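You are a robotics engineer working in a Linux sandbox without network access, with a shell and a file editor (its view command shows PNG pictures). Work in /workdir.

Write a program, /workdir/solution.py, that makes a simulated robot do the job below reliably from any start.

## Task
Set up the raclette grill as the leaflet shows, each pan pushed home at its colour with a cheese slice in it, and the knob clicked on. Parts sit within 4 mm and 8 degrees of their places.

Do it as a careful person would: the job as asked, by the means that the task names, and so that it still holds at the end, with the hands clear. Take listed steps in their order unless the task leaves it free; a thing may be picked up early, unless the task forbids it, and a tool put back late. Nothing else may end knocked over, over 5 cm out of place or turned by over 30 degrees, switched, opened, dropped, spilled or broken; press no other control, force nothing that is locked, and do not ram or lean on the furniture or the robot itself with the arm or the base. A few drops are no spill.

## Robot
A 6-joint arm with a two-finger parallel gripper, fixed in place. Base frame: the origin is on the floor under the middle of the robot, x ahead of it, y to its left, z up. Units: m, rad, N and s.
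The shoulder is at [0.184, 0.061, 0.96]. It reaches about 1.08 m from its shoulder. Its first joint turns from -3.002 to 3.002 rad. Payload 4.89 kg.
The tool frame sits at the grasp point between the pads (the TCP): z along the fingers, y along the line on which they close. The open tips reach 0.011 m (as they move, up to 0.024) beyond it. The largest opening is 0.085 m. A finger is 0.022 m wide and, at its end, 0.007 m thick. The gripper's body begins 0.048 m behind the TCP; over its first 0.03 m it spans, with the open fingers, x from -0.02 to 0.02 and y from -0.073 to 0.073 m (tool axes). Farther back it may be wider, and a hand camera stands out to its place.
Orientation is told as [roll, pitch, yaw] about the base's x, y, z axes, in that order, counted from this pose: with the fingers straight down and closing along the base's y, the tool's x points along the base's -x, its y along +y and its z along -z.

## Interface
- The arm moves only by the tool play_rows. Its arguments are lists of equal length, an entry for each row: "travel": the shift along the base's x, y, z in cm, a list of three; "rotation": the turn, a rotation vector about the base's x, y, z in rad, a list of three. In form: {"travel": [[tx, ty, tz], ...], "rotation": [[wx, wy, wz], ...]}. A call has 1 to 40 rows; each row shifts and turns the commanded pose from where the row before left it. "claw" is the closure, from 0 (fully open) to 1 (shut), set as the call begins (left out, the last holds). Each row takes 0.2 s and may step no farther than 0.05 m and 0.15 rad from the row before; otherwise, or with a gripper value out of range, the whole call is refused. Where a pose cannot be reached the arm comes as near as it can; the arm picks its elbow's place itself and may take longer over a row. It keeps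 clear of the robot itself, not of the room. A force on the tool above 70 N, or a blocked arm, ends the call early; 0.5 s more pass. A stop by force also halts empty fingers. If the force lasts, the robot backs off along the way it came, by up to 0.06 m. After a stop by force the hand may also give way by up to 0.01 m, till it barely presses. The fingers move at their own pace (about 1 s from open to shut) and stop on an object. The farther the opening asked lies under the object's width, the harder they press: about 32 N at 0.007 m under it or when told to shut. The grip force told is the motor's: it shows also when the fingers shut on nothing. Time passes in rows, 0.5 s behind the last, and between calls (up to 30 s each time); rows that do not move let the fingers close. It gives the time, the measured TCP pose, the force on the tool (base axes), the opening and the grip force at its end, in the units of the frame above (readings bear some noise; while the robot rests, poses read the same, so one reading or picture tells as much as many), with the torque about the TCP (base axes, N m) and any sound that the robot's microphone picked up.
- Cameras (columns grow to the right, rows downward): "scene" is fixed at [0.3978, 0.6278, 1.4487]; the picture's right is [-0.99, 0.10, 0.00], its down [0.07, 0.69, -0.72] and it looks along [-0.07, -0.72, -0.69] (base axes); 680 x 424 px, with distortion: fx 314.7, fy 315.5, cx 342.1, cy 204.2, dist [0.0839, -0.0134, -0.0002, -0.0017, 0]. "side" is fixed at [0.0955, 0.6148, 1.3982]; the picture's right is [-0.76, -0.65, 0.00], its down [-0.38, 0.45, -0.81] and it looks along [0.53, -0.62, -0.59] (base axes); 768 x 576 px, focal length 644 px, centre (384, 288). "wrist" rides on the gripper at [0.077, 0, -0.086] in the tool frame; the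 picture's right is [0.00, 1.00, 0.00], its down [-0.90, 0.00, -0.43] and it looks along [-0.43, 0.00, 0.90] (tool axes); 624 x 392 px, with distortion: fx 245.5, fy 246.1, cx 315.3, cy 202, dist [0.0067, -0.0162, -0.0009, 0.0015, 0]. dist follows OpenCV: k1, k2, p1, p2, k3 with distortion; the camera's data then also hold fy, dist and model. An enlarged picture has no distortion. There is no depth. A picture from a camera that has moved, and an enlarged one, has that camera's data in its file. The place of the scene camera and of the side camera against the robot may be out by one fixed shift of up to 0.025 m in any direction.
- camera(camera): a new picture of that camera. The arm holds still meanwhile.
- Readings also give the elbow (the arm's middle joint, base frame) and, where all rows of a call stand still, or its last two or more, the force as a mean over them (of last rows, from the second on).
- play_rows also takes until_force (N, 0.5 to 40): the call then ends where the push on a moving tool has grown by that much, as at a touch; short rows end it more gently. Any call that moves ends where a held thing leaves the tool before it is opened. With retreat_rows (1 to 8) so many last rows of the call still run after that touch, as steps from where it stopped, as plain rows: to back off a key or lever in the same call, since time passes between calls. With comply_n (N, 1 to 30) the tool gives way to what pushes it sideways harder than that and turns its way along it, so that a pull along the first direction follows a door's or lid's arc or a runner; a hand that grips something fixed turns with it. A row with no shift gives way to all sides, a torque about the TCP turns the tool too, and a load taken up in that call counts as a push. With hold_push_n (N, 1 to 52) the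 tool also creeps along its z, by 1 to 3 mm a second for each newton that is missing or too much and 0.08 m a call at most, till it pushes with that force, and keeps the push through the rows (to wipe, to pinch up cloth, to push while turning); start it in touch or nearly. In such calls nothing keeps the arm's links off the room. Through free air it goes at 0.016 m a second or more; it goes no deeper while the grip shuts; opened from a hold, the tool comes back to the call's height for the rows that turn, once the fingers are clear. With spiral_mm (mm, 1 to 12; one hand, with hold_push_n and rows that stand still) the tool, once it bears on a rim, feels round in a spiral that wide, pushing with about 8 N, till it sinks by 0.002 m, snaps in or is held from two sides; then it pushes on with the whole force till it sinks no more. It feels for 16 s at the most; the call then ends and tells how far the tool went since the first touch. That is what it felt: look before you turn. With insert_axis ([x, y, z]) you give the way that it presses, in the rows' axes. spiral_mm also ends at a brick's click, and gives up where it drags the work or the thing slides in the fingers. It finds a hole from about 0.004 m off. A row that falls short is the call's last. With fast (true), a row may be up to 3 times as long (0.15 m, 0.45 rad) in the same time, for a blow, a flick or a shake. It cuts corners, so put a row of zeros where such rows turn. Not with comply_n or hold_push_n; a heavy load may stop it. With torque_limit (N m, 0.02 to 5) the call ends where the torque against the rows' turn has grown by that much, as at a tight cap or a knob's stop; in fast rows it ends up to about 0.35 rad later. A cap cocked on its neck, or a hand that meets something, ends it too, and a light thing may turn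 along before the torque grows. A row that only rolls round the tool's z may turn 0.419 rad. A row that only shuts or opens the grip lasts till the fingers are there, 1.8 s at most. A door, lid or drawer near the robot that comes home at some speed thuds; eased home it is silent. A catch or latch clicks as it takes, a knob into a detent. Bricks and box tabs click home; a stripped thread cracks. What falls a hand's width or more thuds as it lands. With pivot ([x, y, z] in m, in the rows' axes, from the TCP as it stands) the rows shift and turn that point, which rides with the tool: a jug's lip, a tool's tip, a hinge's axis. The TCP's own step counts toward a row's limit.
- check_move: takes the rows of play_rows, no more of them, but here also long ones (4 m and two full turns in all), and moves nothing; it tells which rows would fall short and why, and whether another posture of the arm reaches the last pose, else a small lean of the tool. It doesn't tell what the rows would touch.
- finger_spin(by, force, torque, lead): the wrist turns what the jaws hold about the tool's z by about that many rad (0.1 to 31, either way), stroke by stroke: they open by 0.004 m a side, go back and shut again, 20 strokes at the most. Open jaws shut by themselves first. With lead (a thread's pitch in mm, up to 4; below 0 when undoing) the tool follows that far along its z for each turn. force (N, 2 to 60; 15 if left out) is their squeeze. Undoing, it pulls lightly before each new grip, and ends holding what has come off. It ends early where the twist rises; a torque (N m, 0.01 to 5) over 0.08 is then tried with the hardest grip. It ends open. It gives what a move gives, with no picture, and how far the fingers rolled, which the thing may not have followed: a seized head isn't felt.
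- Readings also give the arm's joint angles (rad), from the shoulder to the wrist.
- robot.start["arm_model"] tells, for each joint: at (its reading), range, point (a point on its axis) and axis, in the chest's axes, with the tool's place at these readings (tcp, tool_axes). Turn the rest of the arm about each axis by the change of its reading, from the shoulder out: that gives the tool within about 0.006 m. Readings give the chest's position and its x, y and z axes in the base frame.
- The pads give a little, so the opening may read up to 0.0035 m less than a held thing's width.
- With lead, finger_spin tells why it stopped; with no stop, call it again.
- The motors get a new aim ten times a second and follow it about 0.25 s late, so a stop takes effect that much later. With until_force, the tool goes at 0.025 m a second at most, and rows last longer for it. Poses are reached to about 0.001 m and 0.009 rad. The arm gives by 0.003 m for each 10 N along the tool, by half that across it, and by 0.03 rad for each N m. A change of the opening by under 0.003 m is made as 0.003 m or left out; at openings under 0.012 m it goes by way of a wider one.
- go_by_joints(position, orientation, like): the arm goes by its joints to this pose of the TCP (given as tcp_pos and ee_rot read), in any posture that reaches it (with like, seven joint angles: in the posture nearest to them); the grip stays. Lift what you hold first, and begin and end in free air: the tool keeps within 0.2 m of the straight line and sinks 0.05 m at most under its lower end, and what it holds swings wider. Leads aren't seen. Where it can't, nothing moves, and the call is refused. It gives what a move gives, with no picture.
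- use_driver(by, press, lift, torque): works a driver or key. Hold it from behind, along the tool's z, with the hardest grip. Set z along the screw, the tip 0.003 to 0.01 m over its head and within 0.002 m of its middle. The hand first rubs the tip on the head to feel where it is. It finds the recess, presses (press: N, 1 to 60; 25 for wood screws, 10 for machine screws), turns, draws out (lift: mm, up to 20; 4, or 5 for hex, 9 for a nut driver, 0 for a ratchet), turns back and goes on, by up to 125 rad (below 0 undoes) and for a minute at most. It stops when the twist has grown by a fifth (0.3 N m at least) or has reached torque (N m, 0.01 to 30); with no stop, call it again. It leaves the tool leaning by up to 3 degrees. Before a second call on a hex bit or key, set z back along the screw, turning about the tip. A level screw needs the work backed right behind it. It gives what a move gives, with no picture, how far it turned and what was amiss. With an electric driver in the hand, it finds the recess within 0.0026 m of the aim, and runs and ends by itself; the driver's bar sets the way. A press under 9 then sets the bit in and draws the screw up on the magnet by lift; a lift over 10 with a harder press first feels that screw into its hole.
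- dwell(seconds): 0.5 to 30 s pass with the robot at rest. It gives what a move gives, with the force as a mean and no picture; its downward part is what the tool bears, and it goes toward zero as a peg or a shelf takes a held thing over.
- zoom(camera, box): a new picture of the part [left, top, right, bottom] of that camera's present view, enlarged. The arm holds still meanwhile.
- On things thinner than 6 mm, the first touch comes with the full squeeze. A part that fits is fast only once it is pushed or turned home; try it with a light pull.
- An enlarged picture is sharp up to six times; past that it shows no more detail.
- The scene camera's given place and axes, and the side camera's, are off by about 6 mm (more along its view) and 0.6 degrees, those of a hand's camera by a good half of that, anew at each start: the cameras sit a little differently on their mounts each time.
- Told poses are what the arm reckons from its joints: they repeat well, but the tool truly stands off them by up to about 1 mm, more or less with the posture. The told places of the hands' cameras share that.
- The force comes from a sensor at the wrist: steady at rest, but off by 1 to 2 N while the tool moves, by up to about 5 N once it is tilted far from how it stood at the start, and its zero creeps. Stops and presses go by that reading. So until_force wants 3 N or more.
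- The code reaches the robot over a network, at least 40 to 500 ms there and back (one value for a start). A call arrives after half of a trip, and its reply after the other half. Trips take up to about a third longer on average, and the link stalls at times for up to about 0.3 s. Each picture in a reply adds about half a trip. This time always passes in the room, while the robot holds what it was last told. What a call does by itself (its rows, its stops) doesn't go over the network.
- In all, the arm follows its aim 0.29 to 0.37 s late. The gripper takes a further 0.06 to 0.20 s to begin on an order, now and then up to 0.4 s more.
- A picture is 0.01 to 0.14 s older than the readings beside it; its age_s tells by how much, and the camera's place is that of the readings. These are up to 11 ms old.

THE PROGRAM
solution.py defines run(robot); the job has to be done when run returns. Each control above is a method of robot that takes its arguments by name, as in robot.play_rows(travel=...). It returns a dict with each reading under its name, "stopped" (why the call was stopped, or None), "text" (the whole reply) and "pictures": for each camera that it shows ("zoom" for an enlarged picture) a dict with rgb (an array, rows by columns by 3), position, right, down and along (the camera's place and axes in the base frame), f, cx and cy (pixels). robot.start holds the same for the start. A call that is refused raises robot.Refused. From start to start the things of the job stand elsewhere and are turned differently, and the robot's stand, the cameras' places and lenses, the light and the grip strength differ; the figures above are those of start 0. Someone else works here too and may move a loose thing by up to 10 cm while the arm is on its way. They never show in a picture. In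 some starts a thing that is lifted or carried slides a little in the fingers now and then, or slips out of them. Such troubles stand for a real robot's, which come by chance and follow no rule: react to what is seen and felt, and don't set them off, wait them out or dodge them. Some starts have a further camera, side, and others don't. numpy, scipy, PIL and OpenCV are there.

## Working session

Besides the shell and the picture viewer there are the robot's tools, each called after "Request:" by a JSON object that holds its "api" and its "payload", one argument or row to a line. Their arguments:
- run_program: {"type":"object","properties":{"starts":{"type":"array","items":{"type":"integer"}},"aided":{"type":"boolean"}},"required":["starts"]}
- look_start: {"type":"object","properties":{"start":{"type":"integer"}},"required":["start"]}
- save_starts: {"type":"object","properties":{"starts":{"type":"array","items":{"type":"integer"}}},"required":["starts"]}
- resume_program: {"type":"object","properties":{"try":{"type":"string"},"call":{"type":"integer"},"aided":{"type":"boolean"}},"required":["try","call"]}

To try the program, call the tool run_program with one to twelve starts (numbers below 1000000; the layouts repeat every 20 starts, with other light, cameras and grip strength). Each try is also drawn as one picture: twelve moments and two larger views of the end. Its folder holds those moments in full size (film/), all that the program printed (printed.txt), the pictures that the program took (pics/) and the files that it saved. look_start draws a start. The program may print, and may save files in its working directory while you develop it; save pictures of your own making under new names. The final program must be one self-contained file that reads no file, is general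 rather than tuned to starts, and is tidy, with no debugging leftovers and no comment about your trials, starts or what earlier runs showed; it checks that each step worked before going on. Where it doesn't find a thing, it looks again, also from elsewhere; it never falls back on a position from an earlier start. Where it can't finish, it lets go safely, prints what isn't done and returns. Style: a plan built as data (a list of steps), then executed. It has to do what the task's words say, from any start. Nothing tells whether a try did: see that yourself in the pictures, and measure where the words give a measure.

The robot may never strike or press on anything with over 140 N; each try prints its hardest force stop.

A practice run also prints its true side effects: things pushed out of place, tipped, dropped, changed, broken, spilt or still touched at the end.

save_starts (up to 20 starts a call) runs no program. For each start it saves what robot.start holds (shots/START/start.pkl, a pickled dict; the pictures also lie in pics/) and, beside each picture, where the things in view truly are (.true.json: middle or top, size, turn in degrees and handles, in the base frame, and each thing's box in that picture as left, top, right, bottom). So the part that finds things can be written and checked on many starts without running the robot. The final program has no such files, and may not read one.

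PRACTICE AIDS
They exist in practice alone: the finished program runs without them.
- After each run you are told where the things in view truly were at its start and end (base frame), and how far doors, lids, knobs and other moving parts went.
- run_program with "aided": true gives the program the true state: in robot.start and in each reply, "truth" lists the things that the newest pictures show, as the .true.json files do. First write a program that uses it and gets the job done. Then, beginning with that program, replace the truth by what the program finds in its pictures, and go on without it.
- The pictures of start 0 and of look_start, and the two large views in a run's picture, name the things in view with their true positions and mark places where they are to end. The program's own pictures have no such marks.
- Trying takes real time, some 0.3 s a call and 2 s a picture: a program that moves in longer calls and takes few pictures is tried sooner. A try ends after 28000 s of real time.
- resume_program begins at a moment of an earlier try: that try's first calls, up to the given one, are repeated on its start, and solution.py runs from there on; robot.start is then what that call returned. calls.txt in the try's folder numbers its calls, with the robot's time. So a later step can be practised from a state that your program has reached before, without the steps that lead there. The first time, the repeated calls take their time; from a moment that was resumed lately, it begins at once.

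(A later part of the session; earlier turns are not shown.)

Request:
{"api": "run_program", "payload": {
  "starts": [60,61,62,63,64,65,66,67,68,69,70,71]
}}

```text
start 60: the program ran to its end; ended at 1064 s after 626 calls; force stops 0; side effects: none; picture: runs/025_start60/film.png
truly, at the start (base frame, m): raclette grill middle [0.597, -0.009, 0.784], turned -89.0 degrees; red raclette pan middle [0.479, 0.275, 0.755], turned 0.0 degrees; yellow raclette pan middle [0.558, 0.275, 0.755], turned 0.0 degrees; green raclette pan middle [0.637, 0.275, 0.755], turned 0.0 degrees; blue raclette pan middle [0.716, 0.275, 0.755], turned 0.0 degrees; raclette slice middle [0.493, 0.397, 0.771], turned -90.0 degrees; raclette slice middle [0.703, 0.397, 0.771], turned -90.0 degrees; raclette slice middle [0.563, 0.397, 0.771], turned -90.0 degrees; raclette slice middle [0.633, 0.397, 0.771], turned -90.0 degrees; ribbed plate middle [0.648, -0.3, 0.76], turned -90.0 degrees; pancake plate middle [0.511, -0.3, 0.76], turned -90.0 degrees; cheese scraper middle [0.662, -0.423, 0.802], turned -90.0 degrees; cheese scraper middle [0.606, -0.423, 0.802], turned -90.0 degrees; cheese scraper middle [0.55, -0.423, 0.802], turned -90.0 degrees; cheese scraper middle [0.494, -0.423, 0.802], turned -90.0 degrees; heat knob middle [0.723, -0.42, 0.756], turned -90.0 degrees
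truly, at the end (base frame, m): raclette grill middle [0.596, -0.009, 0.784], turned -89.0 degrees; red raclette pan middle [0.56, 0.094, 0.769], turned -89.0 degrees; yellow raclette pan middle [0.561, 0.024, 0.769], turned -89.0 degrees; green raclette pan middle [0.562, -0.044, 0.769], turned -89.0 degrees; blue raclette pan middle [0.564, -0.113, 0.769], turned -89.0 degrees; raclette slice middle [0.599, -0.114, 0.768], turned -180.0 degrees; raclette slice middle [0.596, 0.094, 0.768], turned -178.0 degrees; raclette slice middle [0.598, -0.043, 0.768], turned -180.0 degrees; raclette slice middle [0.597, 0.025, 0.768], turned -179.0 degrees; ribbed plate middle [0.596, 0.062, 0.828], turned -89.0 degrees; pancake plate middle [0.599, -0.078, 0.828], turned -89.0 degrees; cheese scraper middle [0.553, 0.145, 0.836], turned 1.0 degrees; cheese scraper middle [0.579, 0.147, 0.836], turned 1.0 degrees; cheese scraper middle [0.606, 0.147, 0.836], turned 1.0 degrees; cheese scraper middle [0.634, 0.146, 0.836], turned 1.0 degrees; heat knob middle [0.584, -0.164, 0.829], turned -89.0 degrees

start 61: the program ran to its end; ended at 1242 s after 742 calls; force stops 0; side effects: none; picture: runs/025_start61/film.png
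truly, at the start (base frame, m): raclette grill middle [0.468, 0.044, 0.784], turned -88.0 degrees; red raclette pan middle [0.379, 0.325, 0.755], turned 0.0 degrees; yellow raclette pan middle [0.458, 0.325, 0.755], turned 0.0 degrees; green raclette pan middle [0.537, 0.325, 0.755], turned 0.0 degrees; blue raclette pan middle [0.616, 0.325, 0.755], turned 0.0 degrees; raclette slice middle [0.393, 0.447, 0.771], turned -90.0 degrees; raclette slice middle [0.603, 0.447, 0.771], turned -90.0 degrees; raclette slice middle [0.463, 0.447, 0.771], turned -90.0 degrees; raclette slice middle [0.533, 0.447, 0.771], turned -90.0 degrees; ribbed plate middle [0.548, -0.25, 0.76], turned -90.0 degrees; pancake plate middle [0.411, -0.25, 0.76], turned -90.0 degrees; cheese scraper middle [0.562, -0.373, 0.802], turned -90.0 degrees; cheese scraper middle [0.506, -0.373, 0.802], turned -90.0 degrees; cheese scraper middle [0.45, -0.373, 0.802], turned -90.0 degrees; cheese scraper middle [0.394, -0.373, 0.802], turned -90.0 degrees; heat knob middle [0.623, -0.37, 0.756], turned -90.0 degrees
truly, at the end (base frame, m): raclette grill middle [0.468, 0.044, 0.784], turned -88.0 degrees; red raclette pan middle [0.428, 0.147, 0.769], turned -88.0 degrees; yellow raclette pan middle [0.431, 0.077, 0.769], turned -88.0 degrees; green raclette pan middle [0.434, 0.008, 0.769], turned -88.0 degrees; blue raclette pan middle [0.437, -0.061, 0.769], turned -88.0 degrees; raclette slice middle [0.471, -0.059, 0.768], turned -177.0 degrees; raclette slice middle [0.462, 0.149, 0.768], turned -179.0 degrees; raclette slice middle [0.469, 0.01, 0.768], turned -178.0 degrees; raclette slice middle [0.466, 0.079, 0.768], turned -178.0 degrees; ribbed plate middle [0.466, 0.115, 0.828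], turned -88.0 degrees; pancake plate middle [0.471, -0.025, 0.828], turned -88.0 degrees; cheese scraper middle [0.42, 0.197, 0.836], turned 2.0 degrees; cheese scraper middle [0.447, 0.198, 0.836], turned 2.0 degrees; cheese scraper middle [0.539, -0.132, 0.743], turned 112.0 degrees; cheese scraper middle [0.502, 0.2, 0.836], turned 2.0 degrees; heat knob middle [0.459, -0.111, 0.829], turned -88.0 degrees

start 62: the program ran to its end; ended at 1110 s after 624 calls; force stops 0; side effects: none; picture: runs/025_start62/film.png
truly, at the start (base frame, m): raclette grill middle [0.481, 0.147, 0.784], turned -89.0 degrees; red raclette pan middle [0.379, 0.425, 0.755], turned 0.0 degrees; yellow raclette pan middle [0.458, 0.425, 0.755], turned 0.0 degrees; green raclette pan middle [0.537, 0.425, 0.755], turned 0.0 degrees; blue raclette pan middle [0.616, 0.425, 0.755], turned 0.0 degrees; raclette slice middle [0.393, 0.547, 0.771], turned -90.0 degrees; raclette slice middle [0.603, 0.547, 0.771], turned -90.0 degrees; raclette slice middle [0.463, 0.547, 0.771], turned -90.0 degrees; raclette slice middle [0.533, 0.547, 0.771], turned -90.0 degrees; ribbed plate middle [0.548, -0.15, 0.76], turned -90.0 degrees; pancake plate middle [0.411, -0.15, 0.76], turned -90.0 degrees; cheese scraper middle [0.562, -0.273, 0.802], turned -90.0 degrees; cheese scraper middle [0.506, -0.273, 0.802], turned -90.0 degrees; cheese scraper middle [0.45, -0.273, 0.802], turned -90.0 degrees; cheese scraper middle [0.394, -0.273, 0.802], turned -90.0 degrees; heat knob middle [0.623, -0.27, 0.756], turned -90.0 degrees
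truly, at the end (base frame, m): raclette grill middle [0.48, 0.147, 0.784], turned -89.0 degrees; red raclette pan middle [0.443, 0.25, 0.769], turned -89.0 degrees; yellow raclette pan middle [0.444, 0.18, 0.769], turned -89.0 degrees; green raclette pan middle [0.445, 0.112, 0.769], turned -89.0 degrees; blue raclette pan middle [0.448, 0.044, 0.769], turned -89.0 degrees; raclette slice middle [0.482, 0.044, 0.768], turned -179.0 degrees; raclette slice middle [0.478, 0.251, 0.768], turned -179.0 degrees; raclette slice middle [0.48, 0.112, 0.768], turned -178.0 degrees; raclette slice middle [0.479, 0.18, 0.768], turned -179.0 degrees; ribbed plate middle [0.48, 0.218, 0.828], turned -89.0 degrees; pancake plate middle [0.483, 0.078, 0.828], turned -89.0 degrees; cheese scraper middle [0.438, 0.301, 0.836], turned 1.0 degrees; cheese scraper middle [0.463, 0.3, 0.836], turned 1.0 degrees; cheese scraper middle [0.491, 0.302, 0.836], turned 1.0 degrees; cheese scraper middle [0.519, 0.303, 0.836], turned 1.0 degrees; heat knob middle [0.468, -0.009, 0.829], turned -88.0 degrees

start 63: the program ran to its end; ended at 1031 s after 624 calls; force stops 0; side effects: none; picture: runs/025_start63/film.png
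truly, at the start (base frame, m): raclette grill middle [0.503, 0.04, 0.784], turned -90.0 degrees; red raclette pan middle [0.38, 0.325, 0.755], turned 0.0 degrees; yellow raclette pan middle [0.459, 0.325, 0.755], turned 0.0 degrees; green raclette pan middle [0.538, 0.325, 0.755], turned 0.0 degrees; blue raclette pan middle [0.617, 0.324, 0.755], turned 0.0 degrees; raclette slice middle [0.393, 0.447, 0.771], turned -90.0 degrees; raclette slice middle [0.603, 0.447, 0.771], turned -90.0 degrees; raclette slice middle [0.463, 0.447, 0.771], turned -90.0 degrees; raclette slice middle [0.533, 0.447, 0.771], turned -90.0 degrees; ribbed plate middle [0.548, -0.25, 0.76], turned -90.0 degrees; pancake plate middle [0.409, -0.234, 0.76], turned -176.0 degrees; cheese scraper middle [0.562, -0.373, 0.802], turned -90.0 degrees; cheese scraper middle [0.506, -0.373, 0.802], turned -90.0 degrees; cheese scraper middle [0.45, -0.373, 0.802], turned -90.0 degrees; cheese scraper middle [0.393, -0.373, 0.802], turned -90.0 degrees; heat knob middle [0.623, -0.37, 0.756], turned -90.0 degrees
truly, at the end (base frame, m): raclette grill middle [0.503, 0.04, 0.784], turned -90.0 degrees; red raclette pan middle [0.468, 0.144, 0.769], turned -90.0 degrees; yellow raclette pan middle [0.468, 0.075, 0.769], turned -90.0 degrees; green raclette pan middle [0.466, 0.006, 0.769], turned -90.0 degrees; blue raclette pan middle [0.467, -0.064, 0.769], turned -90.0 degrees; raclette slice middle [0.502, -0.063, 0.768], turned -180.0 degrees; raclette slice middle [0.503, 0.144, 0.768], turned 179.0 degrees; raclette slice middle [0.502, 0.006, 0.768], turned -179.0 degrees; raclette slice middle [0.503, 0.076, 0.768], turned 180.0 degrees; ribbed plate middle [0.504, 0.11, 0.828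], turned -90.0 degrees; pancake plate middle [0.504, -0.03, 0.828], turned -90.0 degrees; cheese scraper middle [0.463, 0.194, 0.836], turned 0.0 degrees; cheese scraper middle [0.49, 0.195, 0.836], turned 0.0 degrees; cheese scraper middle [0.517, 0.194, 0.836], turned 0.0 degrees; cheese scraper middle [0.544, 0.196, 0.836], turned 0.0 degrees; heat knob middle [0.488, -0.115, 0.829], turned -91.0 degrees

start 64: the program ran to its end; ended at 1082 s after 633 calls; force stops 0; side effects: none; picture: runs/025_start64/film.png
truly, at the start (base frame, m): raclette grill middle [0.617, 0.047, 0.784], turned -85.0 degrees; red raclette pan middle [0.529, 0.325, 0.755], turned 0.0 degrees; yellow raclette pan middle [0.608, 0.325, 0.755], turned 0.0 degrees; green raclette pan middle [0.687, 0.325, 0.755], turned 0.0 degrees; blue raclette pan middle [0.766, 0.325, 0.755], turned 0.0 degrees; raclette slice middle [0.543, 0.447, 0.771], turned -90.0 degrees; raclette slice middle [0.753, 0.447, 0.771], turned -90.0 degrees; raclette slice middle [0.613, 0.447, 0.771], turned -90.0 degrees; raclette slice middle [0.683, 0.447, 0.771], turned -90.0 degrees; ribbed plate middle [0.716, -0.288, 0.76], turned 11.0 degrees; pancake plate middle [0.558, -0.261, 0.76], turned -89.0 degrees; cheese scraper middle [0.712, -0.38, 0.802], turned -89.0 degrees; cheese scraper middle [0.656, -0.381, 0.802], turned -89.0 degrees; cheese scraper middle [0.6, -0.383, 0.802], turned -89.0 degrees; cheese scraper middle [0.544, -0.384, 0.802], turned -89.0 degrees; heat knob middle [0.773, -0.375, 0.756], turned -89.0 degrees
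truly, at the end (base frame, m): raclette grill middle [0.617, 0.047, 0.784], turned -85.0 degrees; red raclette pan middle [0.571, 0.148, 0.769], turned -85.0 degrees; yellow raclette pan middle [0.578, 0.079, 0.769], turned -85.0 degrees; green raclette pan middle [0.584, 0.011, 0.769], turned -85.0 degrees; blue raclette pan middle [0.591, -0.058, 0.769], turned -85.0 degrees; raclette slice middle [0.628, -0.056, 0.768], turned -87.0 degrees; raclette slice middle [0.607, 0.151, 0.768], turned -174.0 degrees; raclette slice middle [0.619, 0.014, 0.768], turned -175.0 degrees; raclette slice middle [0.614, 0.083, 0.768], turned -175.0 degrees; ribbed plate middle [0.611, 0.118, 0.828], turned -85.0 degrees; pancake plate middle [0.624, -0.022, 0.828], turned -85.0 degrees; cheese scraper middle [0.562, 0.197, 0.836], turned 5.0 degrees; cheese scraper middle [0.589, 0.199, 0.836], turned 5.0 degrees; cheese scraper middle [0.615, 0.204, 0.836], turned 5.0 degrees; cheese scraper middle [0.644, 0.207, 0.836], turned 5.0 degrees; heat knob middle [0.616, -0.108, 0.829], turned -84.0 degrees

start 65: the program ran to its end; ended at 1070 s after 676 calls; force stops 0; side effects: none; picture: runs/025_start65/film.png
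truly, at the start (base frame, m): raclette grill middle [0.647, 0.098, 0.784], turned -91.0 degrees; red raclette pan middle [0.53, 0.375, 0.755], turned 0.0 degrees; yellow raclette pan middle [0.609, 0.375, 0.755], turned 0.0 degrees; green raclette pan middle [0.688, 0.374, 0.755], turned 0.0 degrees; blue raclette pan middle [0.767, 0.374, 0.755], turned 0.0 degrees; raclette slice middle [0.543, 0.497, 0.771], turned -90.0 degrees; raclette slice middle [0.753, 0.497, 0.771], turned -90.0 degrees; raclette slice middle [0.613, 0.497, 0.771], turned -90.0 degrees; raclette slice middle [0.683, 0.497, 0.771], turned -90.0 degrees; ribbed plate middle [0.697, -0.201, 0.76], turned -89.0 degrees; pancake plate middle [0.56, -0.202, 0.76], turned -89.0 degrees; cheese scraper middle [0.712, -0.324, 0.802], turned -89.0 degrees; cheese scraper middle [0.656, -0.324, 0.802], turned -89.0 degrees; cheese scraper middle [0.6, -0.325, 0.802], turned -89.0 degrees; cheese scraper middle [0.544, -0.325, 0.802], turned -89.0 degrees; heat knob middle [0.773, -0.32, 0.756], turned -89.0 degrees
truly, at the end (base frame, m): raclette grill middle [0.647, 0.098, 0.784], turned -90.0 degrees; red raclette pan middle [0.613, 0.202, 0.769], turned -91.0 degrees; yellow raclette pan middle [0.612, 0.133, 0.769], turned -91.0 degrees; green raclette pan middle [0.611, 0.064, 0.769], turned -91.0 degrees; blue raclette pan middle [0.61, -0.004, 0.769], turned -90.0 degrees; raclette slice middle [0.645, -0.004, 0.768], turned -90.0 degrees; raclette slice middle [0.647, 0.202, 0.768], turned 180.0 degrees; raclette slice middle [0.646, 0.062, 0.768], turned 179.0 degrees; raclette slice middle [0.647, 0.132, 0.768], turned 179.0 degrees; ribbed plate middle [0.649, 0.169, 0.828],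 turned -90.0 degrees; pancake plate middle [0.647, 0.029, 0.828], turned -90.0 degrees; cheese scraper middle [0.608, 0.254, 0.836], turned 0.0 degrees; cheese scraper middle [0.635, 0.253, 0.836], turned 0.0 degrees; cheese scraper middle [0.662, 0.254, 0.836], turned 0.0 degrees; cheese scraper middle [0.69, 0.253, 0.836], turned -1.0 degrees; heat knob middle [0.631, -0.057, 0.829], turned -90.0 degrees

start 66: the program ran to its end; ended at 1191 s after 694 calls; force stops 0; side effects: none; picture: runs/025_start66/film.png
truly, at the start (base frame, m): raclette grill middle [0.676, 0.043, 0.784], turned -89.0 degrees; red raclette pan middle [0.58, 0.325, 0.755], turned 0.0 degrees; yellow raclette pan middle [0.659, 0.324, 0.755], turned 0.0 degrees; green raclette pan middle [0.738, 0.324, 0.755], turned 0.0 degrees; blue raclette pan middle [0.817, 0.324, 0.755], turned 0.0 degrees; raclette slice middle [0.593, 0.447, 0.771], turned -90.0 degrees; raclette slice middle [0.803, 0.447, 0.771], turned -90.0 degrees; raclette slice middle [0.663, 0.447, 0.771], turned -90.0 degrees; raclette slice middle [0.733, 0.447, 0.771], turned -90.0 degrees; ribbed plate middle [0.748, -0.25, 0.76], turned -90.0 degrees; pancake plate middle [0.611, -0.25, 0.76], turned -90.0 degrees; cheese scraper middle [0.762, -0.373, 0.802], turned -90.0 degrees; cheese scraper middle [0.706, -0.373, 0.802], turned -90.0 degrees; cheese scraper middle [0.65, -0.373, 0.802], turned -90.0 degrees; cheese scraper middle [0.594, -0.373, 0.802], turned -90.0 degrees; heat knob middle [0.823, -0.37, 0.756], turned -90.0 degrees
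truly, at the end (base frame, m): raclette grill middle [0.676, 0.043, 0.784], turned -89.0 degrees; red raclette pan middle [0.638, 0.146, 0.769], turned -89.0 degrees; yellow raclette pan middle [0.639, 0.077, 0.769], turned -89.0 degrees; green raclette pan middle [0.64, 0.008, 0.769], turned -89.0 degrees; blue raclette pan middle [0.641, -0.06, 0.769], turned -89.0 degrees; raclette slice middle [0.677, -0.059, 0.768], turned 91.0 degrees; raclette slice middle [0.673, 0.147, 0.768], turned -179.0 degrees; raclette slice middle [0.675, 0.008, 0.768], turned -89.0 degrees; raclette slice middle [0.674, 0.077, 0.768], turned -179.0 degrees; ribbed plate middle [0.675, 0.114, 0.828], turned -89.0 degrees; pancake plate middle [0.678, -0.026, 0.828], turned -89.0 degrees; cheese scraper middle [0.633, 0.198, 0.836], turned 1.0 degrees; cheese scraper middle [0.66, 0.198, 0.836], turned 1.0 degrees; cheese scraper middle [0.687, 0.199, 0.836], turned 1.0 degrees; cheese scraper middle [0.713, 0.197, 0.836], turned 1.0 degrees; heat knob middle [0.663, -0.112, 0.829], turned -89.0 degrees

start 67: the program ran to its end; ended at 1151 s after 679 calls; force stops 0; side effects: none; picture: runs/025_start67/film.png
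truly, at the start (base frame, m): raclette grill middle [0.553, 0.19, 0.784], turned -90.0 degrees; red raclette pan middle [0.428, 0.461, 0.755], turned 0.0 degrees; yellow raclette pan middle [0.507, 0.461, 0.755], turned 0.0 degrees; green raclette pan middle [0.586, 0.462, 0.755], turned 0.0 degrees; blue raclette pan middle [0.665, 0.462, 0.755], turned 0.0 degrees; raclette slice middle [0.441, 0.583, 0.771], turned -90.0 degrees; raclette slice middle [0.651, 0.584, 0.771], turned -90.0 degrees; raclette slice middle [0.511, 0.584, 0.771], turned -90.0 degrees; raclette slice middle [0.581, 0.584, 0.771], turned -90.0 degrees; ribbed plate middle [0.593, -0.112, 0.76], turned -88.0 degrees; pancake plate middle [0.456, -0.117, 0.76], turned -88.0 degrees; cheese scraper middle [0.612, -0.234, 0.802], turned -88.0 degrees; cheese scraper middle [0.556, -0.236, 0.802], turned -88.0 degrees; cheese scraper middle [0.5, -0.239, 0.802], turned -88.0 degrees; cheese scraper middle [0.444, -0.241, 0.802], turned -88.0 degrees; heat knob middle [0.677, -0.243, 0.756], turned -2.0 degrees
truly, at the end (base frame, m): raclette grill middle [0.553, 0.19, 0.784], turned -90.0 degrees; red raclette pan middle [0.518, 0.293, 0.769], turned -90.0 degrees; yellow raclette pan middle [0.518, 0.224, 0.769], turned -90.0 degrees; green raclette pan middle [0.519, 0.155, 0.769], turned -90.0 degrees; blue raclette pan middle [0.518, 0.087, 0.769], turned -90.0 degrees; raclette slice middle [0.552, 0.087, 0.768], turned -90.0 degrees; raclette slice middle [0.553, 0.293, 0.768], turned -179.0 degrees; raclette slice middle [0.556, 0.155, 0.768], turned -180.0 degrees; raclette slice middle [0.553, 0.226, 0.768], turned -180.0 degrees; ribbed plate middle [0.554, 0.261, 0.828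], turned -90.0 degrees; pancake plate middle [0.553, 0.121, 0.828], turned -90.0 degrees; cheese scraper middle [0.512, 0.345, 0.836], turned 0.0 degrees; cheese scraper middle [0.539, 0.344, 0.836], turned 0.0 degrees; cheese scraper middle [0.566, 0.345, 0.836], turned 0.0 degrees; cheese scraper middle [0.593, 0.344, 0.836], turned 0.0 degrees; heat knob middle [0.537, 0.035, 0.829], turned -7.0 degrees

start 68: the program ran to its end; ended at 1121 s after 626 calls; force stops 0; side effects: none; picture: runs/025_start68/film.png
truly, at the start (base frame, m): raclette grill middle [0.551, 0.196, 0.784], turned -84.0 degrees; red raclette pan middle [0.48, 0.475, 0.755], turned 0.0 degrees; yellow raclette pan middle [0.559, 0.475, 0.755], turned 0.0 degrees; green raclette pan middle [0.638, 0.474, 0.755], turned 0.0 degrees; blue raclette pan middle [0.717, 0.474, 0.755], turned 0.0 degrees; raclette slice middle [0.493, 0.597, 0.771], turned -90.0 degrees; raclette slice middle [0.703, 0.597, 0.771], turned -90.0 degrees; raclette slice middle [0.563, 0.597, 0.771], turned -90.0 degrees; raclette slice middle [0.633, 0.597, 0.771], turned -90.0 degrees; ribbed plate middle [0.648, -0.1, 0.76], turned -90.0 degrees; pancake plate middle [0.511, -0.1, 0.76], turned -90.0 degrees; cheese scraper middle [0.662, -0.223, 0.802], turned -90.0 degrees; cheese scraper middle [0.606, -0.223, 0.802], turned -90.0 degrees; cheese scraper middle [0.55, -0.223, 0.802], turned -90.0 degrees; cheese scraper middle [0.494, -0.223, 0.802], turned -90.0 degrees; heat knob middle [0.723, -0.22, 0.756], turned -90.0 degrees
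truly, at the end (base frame, m): raclette grill middle [0.551, 0.196, 0.784], turned -84.0 degrees; red raclette pan middle [0.503, 0.295, 0.769], turned -84.0 degrees; yellow raclette pan middle [0.511, 0.226, 0.769], turned -84.0 degrees; green raclette pan middle [0.518, 0.158, 0.769], turned -84.0 degrees; blue raclette pan middle [0.526, 0.089, 0.769], turned -84.0 degrees; raclette slice middle [0.56, 0.091, 0.768], turned 97.0 degrees; raclette slice middle [0.539, 0.299, 0.768], turned -174.0 degrees; raclette slice middle [0.554, 0.163, 0.768], turned -174.0 degrees; raclette slice middle [0.546, 0.23, 0.768], turned -175.0 degrees; ribbed plate middle [0.544, 0.267, 0.828], turned -84.0 degrees; pancake plate middle [0.559, 0.127, 0.828], turned -84.0 degrees; cheese scraper middle [0.494, 0.347, 0.836], turned 6.0 degrees; cheese scraper middle [0.52, 0.347, 0.836], turned 6.0 degrees; cheese scraper middle [0.547, 0.353, 0.836], turned 6.0 degrees; cheese scraper middle [0.574, 0.354, 0.836], turned 6.0 degrees; heat knob middle [0.552, 0.04, 0.829], turned -85.0 degrees

start 69: the program ran to its end; ended at 1150 s after 624 calls; force stops 0; side effects: none; picture: runs/025_start69/film.png
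truly, at the start (base frame, m): raclette grill middle [0.503, 0.04, 0.784], turned -90.0 degrees; red raclette pan middle [0.38, 0.325, 0.755], turned 0.0 degrees; yellow raclette pan middle [0.459, 0.325, 0.755], turned 0.0 degrees; green raclette pan middle [0.538, 0.325, 0.755], turned 0.0 degrees; blue raclette pan middle [0.617, 0.324, 0.755], turned 0.0 degrees; raclette slice middle [0.393, 0.447, 0.771], turned -90.0 degrees; raclette slice middle [0.603, 0.447, 0.771], turned -90.0 degrees; raclette slice middle [0.463, 0.447, 0.771], turned -90.0 degrees; raclette slice middle [0.533, 0.447, 0.771], turned -90.0 degrees; ribbed plate middle [0.548, -0.25, 0.76], turned -90.0 degrees; pancake plate middle [0.411, -0.25, 0.76], turned -90.0 degrees; cheese scraper middle [0.562, -0.373, 0.802], turned -90.0 degrees; cheese scraper middle [0.506, -0.373, 0.802], turned -90.0 degrees; cheese scraper middle [0.45, -0.373, 0.802], turned -90.0 degrees; cheese scraper middle [0.394, -0.373, 0.802], turned -90.0 degrees; heat knob middle [0.623, -0.37, 0.756], turned -90.0 degrees
truly, at the end (base frame, m): raclette grill middle [0.503, 0.04, 0.784], turned -90.0 degrees; red raclette pan middle [0.467, 0.144, 0.769], turned -90.0 degrees; yellow raclette pan middle [0.467, 0.075, 0.769], turned -90.0 degrees; green raclette pan middle [0.468, 0.005, 0.769], turned -90.0 degrees; blue raclette pan middle [0.467, -0.064, 0.769], turned -90.0 degrees; raclette slice middle [0.504, -0.064, 0.768], turned -178.0 degrees; raclette slice middle [0.502, 0.145, 0.768], turned -180.0 degrees; raclette slice middle [0.503, 0.005, 0.768], turned 180.0 degrees; raclette slice middle [0.501, 0.074, 0.768], turned 179.0 degrees; ribbed plate middle [0.504, 0.111, 0.828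], turned -90.0 degrees; pancake plate middle [0.504, -0.029, 0.828], turned -90.0 degrees; cheese scraper middle [0.463, 0.194, 0.836], turned 0.0 degrees; cheese scraper middle [0.491, 0.195, 0.836], turned 0.0 degrees; cheese scraper middle [0.517, 0.196, 0.836], turned 0.0 degrees; cheese scraper middle [0.544, 0.195, 0.836], turned 0.0 degrees; heat knob middle [0.488, -0.115, 0.829], turned -91.0 degrees

start 70: the program ran to its end; ended at 1412 s after 792 calls; force stops 0; side effects: none; picture: runs/025_start70/film.png
truly, at the start (base frame, m): raclette grill middle [0.581, 0.043, 0.784], turned -91.0 degrees; red raclette pan middle [0.48, 0.325, 0.755], turned 0.0 degrees; yellow raclette pan middle [0.559, 0.325, 0.755], turned 0.0 degrees; green raclette pan middle [0.638, 0.324, 0.755], turned 0.0 degrees; blue raclette pan middle [0.717, 0.324, 0.755], turned 0.0 degrees; raclette slice middle [0.493, 0.447, 0.771], turned -90.0 degrees; raclette slice middle [0.703, 0.447, 0.771], turned -90.0 degrees; raclette slice middle [0.563, 0.447, 0.771], turned -90.0 degrees; raclette slice middle [0.633, 0.447, 0.771], turned -90.0 degrees; ribbed plate middle [0.648, -0.25, 0.76], turned -90.0 degrees; pancake plate middle [0.511, -0.25, 0.76], turned -90.0 degrees; cheese scraper middle [0.662, -0.373, 0.802], turned -90.0 degrees; cheese scraper middle [0.606, -0.373, 0.802], turned -90.0 degrees; cheese scraper middle [0.55, -0.373, 0.802], turned -90.0 degrees; cheese scraper middle [0.494, -0.373, 0.802], turned -90.0 degrees; heat knob middle [0.723, -0.37, 0.756], turned -90.0 degrees
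truly, at the end (base frame, m): raclette grill middle [0.581, 0.043, 0.784], turned -91.0 degrees; red raclette pan middle [0.547, 0.148, 0.769], turned -91.0 degrees; yellow raclette pan middle [0.546, 0.079, 0.769], turned -91.0 degrees; green raclette pan middle [0.545, 0.01, 0.769], turned -91.0 degrees; blue raclette pan middle [0.544, -0.059, 0.769], turned -91.0 degrees; raclette slice middle [0.579, -0.06, 0.768], turned 179.0 degrees; raclette slice middle [0.582, 0.147, 0.768], turned 180.0 degrees; raclette slice middle [0.581, 0.01, 0.768], turned 178.0 degrees; raclette slice middle [0.581, 0.077, 0.768], turned 179.0 degrees; ribbed plate middle [0.583, 0.114, 0.828], turned -91.0 degrees; pancake plate middle [0.581, -0.026, 0.828], turned -91.0 degrees; cheese scraper middle [0.542, 0.2, 0.836], turned -1.0 degrees; cheese scraper middle [0.57, 0.199, 0.836], turned -1.0 degrees; cheese scraper middle [0.597, 0.2, 0.836], turned -1.0 degrees; cheese scraper middle [0.624, 0.197, 0.836], turned -1.0 degrees; heat knob middle [0.565, -0.111, 0.829], turned -99.0 degrees

start 71: the program ran to its end; ended at 1039 s after 625 calls; force stops 0; side effects: none; picture: runs/025_start71/film.png
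truly, at the start (base frame, m): raclette grill middle [0.653, 0.09, 0.784], turned -90.0 degrees; red raclette pan middle [0.52, 0.381, 0.755], turned -3.0 degrees; yellow raclette pan middle [0.599, 0.377, 0.755], turned -3.0 degrees; green raclette pan middle [0.677, 0.373, 0.755], turned -3.0 degrees; blue raclette pan middle [0.756, 0.368, 0.755], turned -3.0 degrees; raclette slice middle [0.54, 0.502, 0.771], turned -93.0 degrees; raclette slice middle [0.749, 0.491, 0.771], turned -93.0 degrees; raclette slice middle [0.61, 0.499, 0.771], turned -93.0 degrees; raclette slice middle [0.68, 0.495, 0.771], turned -93.0 degrees; ribbed plate middle [0.698, -0.2, 0.76], turned -90.0 degrees; pancake plate middle [0.561, -0.2, 0.76], turned -90.0 degrees; cheese scraper middle [0.712, -0.323, 0.802], turned -90.0 degrees; cheese scraper middle [0.656, -0.323, 0.802], turned -90.0 degrees; cheese scraper middle [0.6, -0.323, 0.802], turned -90.0 degrees; cheese scraper middle [0.544, -0.323, 0.802], turned -90.0 degrees; heat knob middle [0.773, -0.32, 0.756], turned -90.0 degrees
truly, at the end (base frame, m): raclette grill middle [0.653, 0.09, 0.784], turned -90.0 degrees; red raclette pan middle [0.618, 0.193, 0.769], turned -90.0 degrees; yellow raclette pan middle [0.618, 0.124, 0.769], turned -90.0 degrees; green raclette pan middle [0.617, 0.055, 0.769], turned -90.0 degrees; blue raclette pan middle [0.618, -0.013, 0.769], turned -90.0 degrees; raclette slice middle [0.653, -0.013, 0.768], turned -90.0 degrees; raclette slice middle [0.654, 0.192, 0.768], turned -180.0 degrees; raclette slice middle [0.652, 0.056, 0.768], turned -180.0 degrees; raclette slice middle [0.653, 0.123, 0.768], turned 179.0 degrees; ribbed plate middle [0.654, 0.161, 0.828],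 turned -90.0 degrees; pancake plate middle [0.654, 0.021, 0.828], turned -90.0 degrees; cheese scraper middle [0.613, 0.245, 0.836], turned 0.0 degrees; cheese scraper middle [0.639, 0.244, 0.836], turned 0.0 degrees; cheese scraper middle [0.667, 0.244, 0.836], turned 0.0 degrees; cheese scraper middle [0.693, 0.244, 0.836], turned 0.0 degrees; heat knob middle [0.638, -0.065, 0.829], turned -89.0 degrees
```

```bash
cd /workdir; cat dev/l.sh; grep -n "scraper 3" -A40 runs/025_start61/printed.txt | cut -c1-220 | head -120
```

```text
#!/bin/bash
# brief log: only troubles
for d in /workdir/runs/$1*; do echo "== $(basename $d)"; grep -v '^$' $d/printed.txt | grep -E "^To |^Not|try [2-9]|FAIL|MISSING|UNDONE|Error|^end|heard.*thud|stopped" | cut -c1-${2:-150} | head -${3:-14}; done
205:[1095s] stand scraper 3 in its slot try 1
206-    fit study grill v[102, 103] sup 0.81 d [ 0.1 -0.2 -0. ] [0. 0. 0.] 
207-    choose 0 pick [ 505. -374.  862.  -90.    0.    0.] put [448. 198. 896.   2.   0.   0.] 16
208-    fit take scraper v[104] sup 0.60->0.64#1 d [-0.7 -0.2 -0. ] [-0.  -0.  -0.3] 
209-    weight 0.5 op 6.9 g 31.2
210-    fit carry grill v[105] sup 0.90 d [ 0.  -0.1  0. ] [0. 0. 0.] 
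211-    move 1.5/3N TOUCH short [-0.3  0.4  0.7] F [1.1, 0.4, -0.4] op 6.9 g 31.5
212-    fit study grill v[106, 107] sup 0.90 d [0.2 0.2 0. ] [0.  0.  0.1] 
213-    fit study scraper v[106, 107] sup 0.78 d [-0.8  0.4  0. ] [-0.   0.   0.1] 
214-    DONE [-0.8  0.4  0. ] [-0.   0.   0.1]
215-[1163s] stand scraper 4 in its slot try 1
216-    choose 0 pick [ 561. -374.  862.  -90.    0.    0.] put [421. 197. 896.   2.   0.   0.] 16
217-    fit take scraper v[108] sup 0.22->0.63#1 d [-2.1 -0.4 -0. ] [-0.  -0.  -0.3] 
218-    weight -0.7 op 6.9 g 32.1
219-    fit carry grill v[109] sup 0.86 d [0.  0.1 0. ] [ 0.  0. -0.] 
220-    move 1.5/3N TOUCH short [-0.3 -0.1  1. ] F [0.2, -0.2, -1.0] op 6.9 g 31.8
221-    fit study grill v[110, 111] sup 0.91 d [0.1 0.  0. ] [ 0.  -0.   0.1] 
222-    fit study scraper v[110, 111] sup 0.69->0.70#5 d [-0.7  0.   0. ] [-0.   0.   0.1] 
223-    DONE [-0.7  0.1  0. ] [-0.   0.   0.1]
224-    fit inspect grill v[112, 113] sup 0.72 d [-0.1 -0.2 -0. ] [-0. -0. -0.] 
225-    shows sup 0.83 at [437. -62. 760.]
226-    shows sup 0.85 at [435.   8. 760.]
227-    shows sup 0.86 at [431.  76. 760.]
228-    shows sup 0.77 at [428. 146. 760.]
229-    shows sup 0.61 at [470. -26. 814.]
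230-    shows sup 0.46 at [466. 114. 814.]
231-    shows sup 0.70 at [502. 200. 780.]
232-    shows sup 0.72 at [447. 198. 780.]
233-    shows sup 0.66 at [420. 197. 780.]
234-    shows sup 0.64 at [ 458. -112.  819.]
235-Not done: stand scraper 2 in its slot.
236-end 1241.6 cpu 81.831069582 
237-
238-
239-
240-
241-
242-
243-
244-
245-
```

```bash
cd /workdir; cat src/50_kinds.py src/40_arm.py
```

```text
# ---------------------------------------------------------------- how each kind of part is handled

SAME = np.eye(4)
ALLOWED = (3.6, 7)  # a little inside the 4 mm and 8 degrees that the task allows

# How far a pose may be out, along and about x, y and z.
STEADY = (1, 1, 0.02, 0.02, 0.02, 0.4)
NEARLY = (4, 4, 0.1, 0.02, 0.02, 1)
LEVEL = (8, 8, 0.5, 0.02, 0.02, 20)
SEATED = (3, 3, 2, 2, 2, 2.5)
TILTED = (8, 8, 8, 15, 15, 15)
SLID = [(1, 0.7, 1.5, 0.02, 2, 0.02), (1, 0.7, 5, 0.02, 10, 0.02)]  # down and round between pads that close along y


def spun(pose, step, span=360):
    return [turn(z=angle) @ pose for angle in np.arange(0, span, step)]


@dataclass
class Grasp:
    """The fingertips' place in the part's frame, and the part's width between them."""
    tip: tuple
    spin: float
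    lean: float
    width: float
    short: float = 0  # how far before its seat the part has to be let go, lest the hand meet the grill

    @property
    def tool(self):
        return stance(*self.tip, self.spin, 0, self.lean) @ shift(z=-fingertip(self.width))


@dataclass
class Leg:
    """A guarded stretch of the way in. A touch within slack of its end counts as getting there."""
    end: np.ndarray
    stride: float
    guard: float = 4
    slack: float = 1


@dataclass
class Kind:
    shape: list
    rests: list                # poses on level ground as it is laid out
    least_support: float
    strays: list = ()          # further poses on level ground, once it has fallen or been moved
    twins: list = (SAME,)      # turns that leave it looking the same
    grasps: list = ()          # the best first
    endings: list = (SAME,)    # poses against its seat at which it may be let go
    entry: tuple = (0, 0, 45)  # where it is lined up, from that ending
    way_in: list = ()
    way_home: list = ()        # the rest of the way, along a lane in which it can also be gripped anew
    leeway: tuple = (0, 0, 0)  # from how far off its seat it is slid there instead of lifted
    tolerance: tuple = ALLOWED
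    weight: float = 0.3
    lift: float = 30
    soft: bool = False
    clicks: bool = False
    holder: list = ()
    grain: float = 3           # the step in which it is searched for


def pan_kind(colour):
    """A pan is set down in the mouth of its lane and slid home between the pointed dividers."""
    return Kind(
        pan(colour), spun(SAME, 10), 0.48,
        grasps=[Grasp((0, y, 5), 90, lean, 16) for y in (-55, -35) for lean in (14, 0, -15)]
        + [Grasp((0, -55, 7.5), 90, lean, 16, short=32) for lean in (25, 32)], entry=(0, -102, 28),
        way_in=[Leg(shift(0, -79, 28), 3, 3), Leg(shift(0, -79, 0), 2, 5, 27), Leg(shift(0, -32, 1), 4, 6)],
        way_home=[Leg(shift(0, -5, 1), 4, 6), Leg(shift(0, 0, 0.5), 1, 4, 5)],
        leeway=(6, 100, 3), tolerance=(2.5, 3), weight=1.4)


def plate_kind(shape, side):
    """A plate is set down on its outer back corner, slid against the two walls there, and levelled."""
    def tipped(x, y, z, outward, backward):
        corner = np.array([67 * side, 52, 0])
        return shift(x * side, y, z) @ shift(*corner) @ turn(-backward, outward * side) @ shift(*-corner)

    return Kind(
        shape, spun(SAME, 10), 0.42,
        grasps=[Grasp((0, 45, 11), spin, lean, 12) for lean in (0, 15, -15) for spin in (0, 180)],
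        way_in=[Leg(tipped(-3, -3, 12, 3.5, 4), 5), Leg(tipped(-3, -3, -1.5, 3.5, 4), 1.5, 3, 9),
                *[Leg(tipped(x, y, -0.7, outward, backward), 2, 12, 5) for x, y, outward, backward in (
                    (1.7, -3, 3.5, 4), (1.7, -3, 0, 4), (1.2, 1.7, 0, 4), (0.8, 1.2, 0, 0))]],
        tolerance=(3.6, 3), weight=2.7, grain=6)


ON_EDGE = shift(0, 4, 25) @ turn(x=90)
SLICE_KIND = Kind(
    SLICE, [turn(z=angle) @ ON_EDGE for angle in (75, 90, 105)], 0.48, strays=spun(SAME, 15, 90) + spun(ON_EDGE, 15, 180),
    twins=spun(SAME, 90) + spun(shift(z=8) @ turn(y=180), 90),
    grasps=[Grasp((0, 11, z), 90 * side, lean * side, 50) for z, lean in ((4, 60), (4.5, 25), (1.5, 0)) for side in (1, -1)],
    endings=spun(shift(0, -24.2, 1.5) @ turn(x=25) @ shift(0, 25, 0), 90), entry=(0, 0, 35),
    way_in=[Leg(shift(z=4), 5), Leg(SAME, 1.5, 3, 3)], leeway=(12, 12, 7), tolerance=(2.3, 7), soft=True, holder=SLICE_HOLDER)
KNOB_KIND = Kind(
    KNOB, [SAME], 0.38, twins=spun(SAME, 90),
    grasps=[Grasp((0, 0, 9), spin, 0, 27.5) for spin in (0, 45)], endings=spun(SAME, 90),
    way_in=[Leg(shift(z=16), 5), Leg(shift(z=8), 1.5, 3, 8)], tolerance=(3.6, 90), clicks=True)
SCRAPER_KIND = Kind(
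    SCRAPER, [turn(z=90)], 0.38, strays=spun(shift(0, 56, 3.6) @ turn(x=90), 6), twins=spun(SAME, 180),
    grasps=[Grasp((0, 0, 92), 0, 0, 7)]
    + [Grasp((0, 4, z), 90 * side, lean * side, 12) for z in (98, 75) for lean in (45, 40, 50) for side in (1, -1)],
    endings=spun(SAME, 180) + spun(shift(z=22), 180), entry=(0, 0, 55),
    way_in=[Leg(shift(z=7), 3), Leg(shift(z=-0.7), 1.5, 3, 8)], lift=45, holder=SCRAPER_HOLDER)
GRILL_KIND = Kind(GRILL, [turn(z=angle) for angle in range(-130, -49, 5)], 0.55, grain=8)
TRAY_KIND = Kind(TRAY, [turn(z=angle) for angle in range(-25, 26, 5)], 0.4, grain=8)


class Part:
    """A thing whose pose is kept against what bears it: the hand, the grill, a pan, or else the room."""

    def __init__(self, name, kind):
        self.name, self.kind, self.base, self.local = name, kind, None, None
        self.doubtful, self.laid_out, self.searches = True, True, 0

    @property
    def known(self):
        return self.local is not None and (not isinstance(self.base, Part) or self.base.known)

    @property
    def pose(self):
        return self.local if self.base is None else self.base.pose @ self.local

    @property
    def shape(self):
        """Soft cheese narrows to the opening of the fingers."""
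        return cheese(self.base.opening) if self.kind.soft and isinstance(self.base, Arm) else self.kind.shape

    @property
    def middle(self):
        points = np.vstack([solid.points for solid in self.kind.shape])
        return moved(self.pose, (points.min(axis=0) + points.max(axis=0)) / 2)

    def set(self, pose, base=None):
        self.base, self.local = base, pose if base is None else inv(base.pose) @ pose

    def rides(self, base):
        return self.base is base or isinstance(self.base, Part) and self.base.rides(base)

    def surround(self, margin):
        points = np.vstack([moved(self.pose, solid.points) for solid in self.kind.shape])
        return np.vstack([points + margin * step for step in np.r_[np.eye(3), -np.eye(3)]])


# ---------------------------------------------------------------- the arm

DOWN = turn(y=180)  # the tool with its fingers straight down


class Trouble(Exception):
    """Something went otherwise than planned, and has to be looked at afresh."""


def wrist_middle(pose):
    """The tool's yaw at which the last joint is in the middle of its range."""
    x, y = spot(pose)[:2] - (60, 0)
    return np.degrees(np.arctan2(y, x) - np.arcsin(min(1, 133 / np.hypot(x, y))))


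def bearing(pose):
    """A tool pose as position, yaw within the last joint's range, and lean about x and y."""
    z, w = Rotation.from_matrix((pose @ DOWN)[:3, :3]).as_quat()[2:]
    middle = wrist_middle(pose)
    yaw = middle + (np.degrees(2 * np.arctan2(z, w)) - middle + 180) % 360 - 180
    return np.r_[spot(pose), yaw, turn_of(turn(z=-yaw) @ pose @ DOWN)[:2]]


def stance(x, y, z, yaw, roll=0.0, pitch=0.0):
    return shift(x, y, z) @ turn(z=yaw) @ turn(roll, pitch) @ DOWN


def path(poses, stride, swing):
    """The poses after the first, with more between them so that no step exceeds stride or swing."""
    steps = []
    for start, end in zip(map(bearing, poses), map(bearing, poses[1:])):
        count = int(max(norm((end - start)[:3]) / stride, norm((end - start)[3:]) / swing)) + 1
        steps += [stance(*between) for between in np.linspace(start, end, count + 1)[1:]]
    return steps


def rows(poses):
    pairs = list(zip(poses, poses[1:]))
    return dict(travel=[((spot(b) - spot(a)) / 10).tolist() for a, b in pairs],
                rotation=[np.radians(turn_of(b @ inv(a))).tolist() for a, b in pairs])


class Arm:
    def __init__(self, robot):
        self.robot, self.snaps, self.mount, self.gains = robot, 0, np.eye(4), None
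        self.still_holds = lambda: False  # asked when the robot reports that a held thing has left
        self.read(robot.start)
        self.lens = (robot.start["pictures"] if "wrist" in robot.start["pictures"]
                     else robot.camera(camera="wrist")["pictures"])["wrist"]
        self.eye = inv(self.pose) @ camera_pose(self.lens)

    def read(self, reply):
        roll, pitch, yaw = np.degrees(reply["ee_rot"])
        self.pose = shift(*1000 * np.array(reply["tcp_pos"])) @ turn(z=yaw) @ turn(y=pitch) @ turn(x=roll) @ DOWN
        self.opening, self.burden = 1000 * reply["opening"], -reply["wrist_force"][2]
        self.snaps += any("heard" in line and "snap" in line for line in reply["text"].splitlines())
        return reply["stopped"] or ""

    def body(self, opening=None):
        return HAND + CAMERA + fingers(round(self.opening if opening is None else opening))

    @property
    def pads(self):
        """The middle of the pads, with y along their line of closing and x level."""
        pose = self.pose @ shift(z=12)
        level = np.cross(pose[:3, 1], (0, 0, 1))
        pose[:3, 0], pose[:3, 2] = level / norm(level), np.cross(level / norm(level), pose[:3, 1])
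        return pose

    def reaches(self, poses):
        for stride in (30, 45, 70, 110, 200):
            steps = [self.pose] + path([self.pose, *poses], stride, stride / 4)
            if len(steps) <= 41:
                break
        try:
            return "every row is in reach" in self.robot.check_move(**rows(steps))["text"]
        except self.robot.Refused:
            return False

    def move(self, *poses, stride=40, guard=None):
        """Goes through the poses; tells whether it got there before the force grew by guard."""
        stops = [self.pose] + [pose for pose in poses for _ in range(2)]  # a still row keeps each corner sharp
        steps = [self.pose] + path(stops, stride, np.clip(stride / 4, 1, 7.5))
        options = {"until_force": guard} if guard else {}
        while len(steps) > 1:
            stopped = self.read(self.robot.play_rows(**rows(steps[:41]), **options))
            if not stopped:
                steps = steps[40:]
            elif "left the tool" in stopped:
                if not self.still_holds():
                    raise Trouble("it slipped out of the fingers")
                nearest = np.argmin([norm(bearing(step) - bearing(self.pose)) for step in steps[:41]])
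                steps = [self.pose] + path([self.pose, *steps[nearest + 1:]], stride, 7.5)
            elif guard:
                return False
            else:
                raise Trouble(stopped)
        if norm(spot(self.pose) - spot(poses[-1])) > 10:
            raise Trouble("the arm fell short")
        return True

    def grip(self, opening):
        if min(opening, self.opening) < 84:
            claw = float(np.clip(1 - opening / 85, 0, 1))
            self.read(self.robot.play_rows(travel=[[0, 0, 0]], rotation=[[0, 0, 0]], claw=claw))

    def click(self):
        """Presses what it holds down, feeling round for the seat, and tells whether it was heard to snap on."""
        before = self.snaps
        self.read(self.robot.play_rows(**rows([self.pose] * 6), hold_push_n=28, spiral_mm=4, insert_axis=[0, 0, -1]))
        return self.snaps > before

    def rest(self):
        self.read(self.robot.dwell(seconds=0.8))

    def view(self, points):
        """A picture from where the hand stands, enlarged to the points."""
        self.rest()
        local = moved(inv(self.pose @ self.eye @ self.mount), points)
        size = np.array(self.lens["rgb"].shape[1::-1])
        pixels = self.lens["f"] * local[:, :2] / np.maximum(local[:, 2:], 1) + (self.lens["cx"], self.lens["cy"])
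        low, high = pixels.min(axis=0).clip(0, size), pixels.max(axis=0).clip(0, size)
        half = size / 2 * np.clip(max((high - low) / size), 1 / 5, 1)
        middle = ((low + high) / 2).clip(half, size - half)
        box = np.int32(np.r_[middle - half, middle + half]).tolist()
        picture = self.robot.zoom(camera="wrist", box=box)["pictures"]["zoom"]
        self.pose = camera_pose(picture) @ inv(self.eye)
        if self.gains is None:
            self.gains = white_balance(picture["rgb"])
        return View(picture, self.pose, self.opening, self.mount, self.gains)
```

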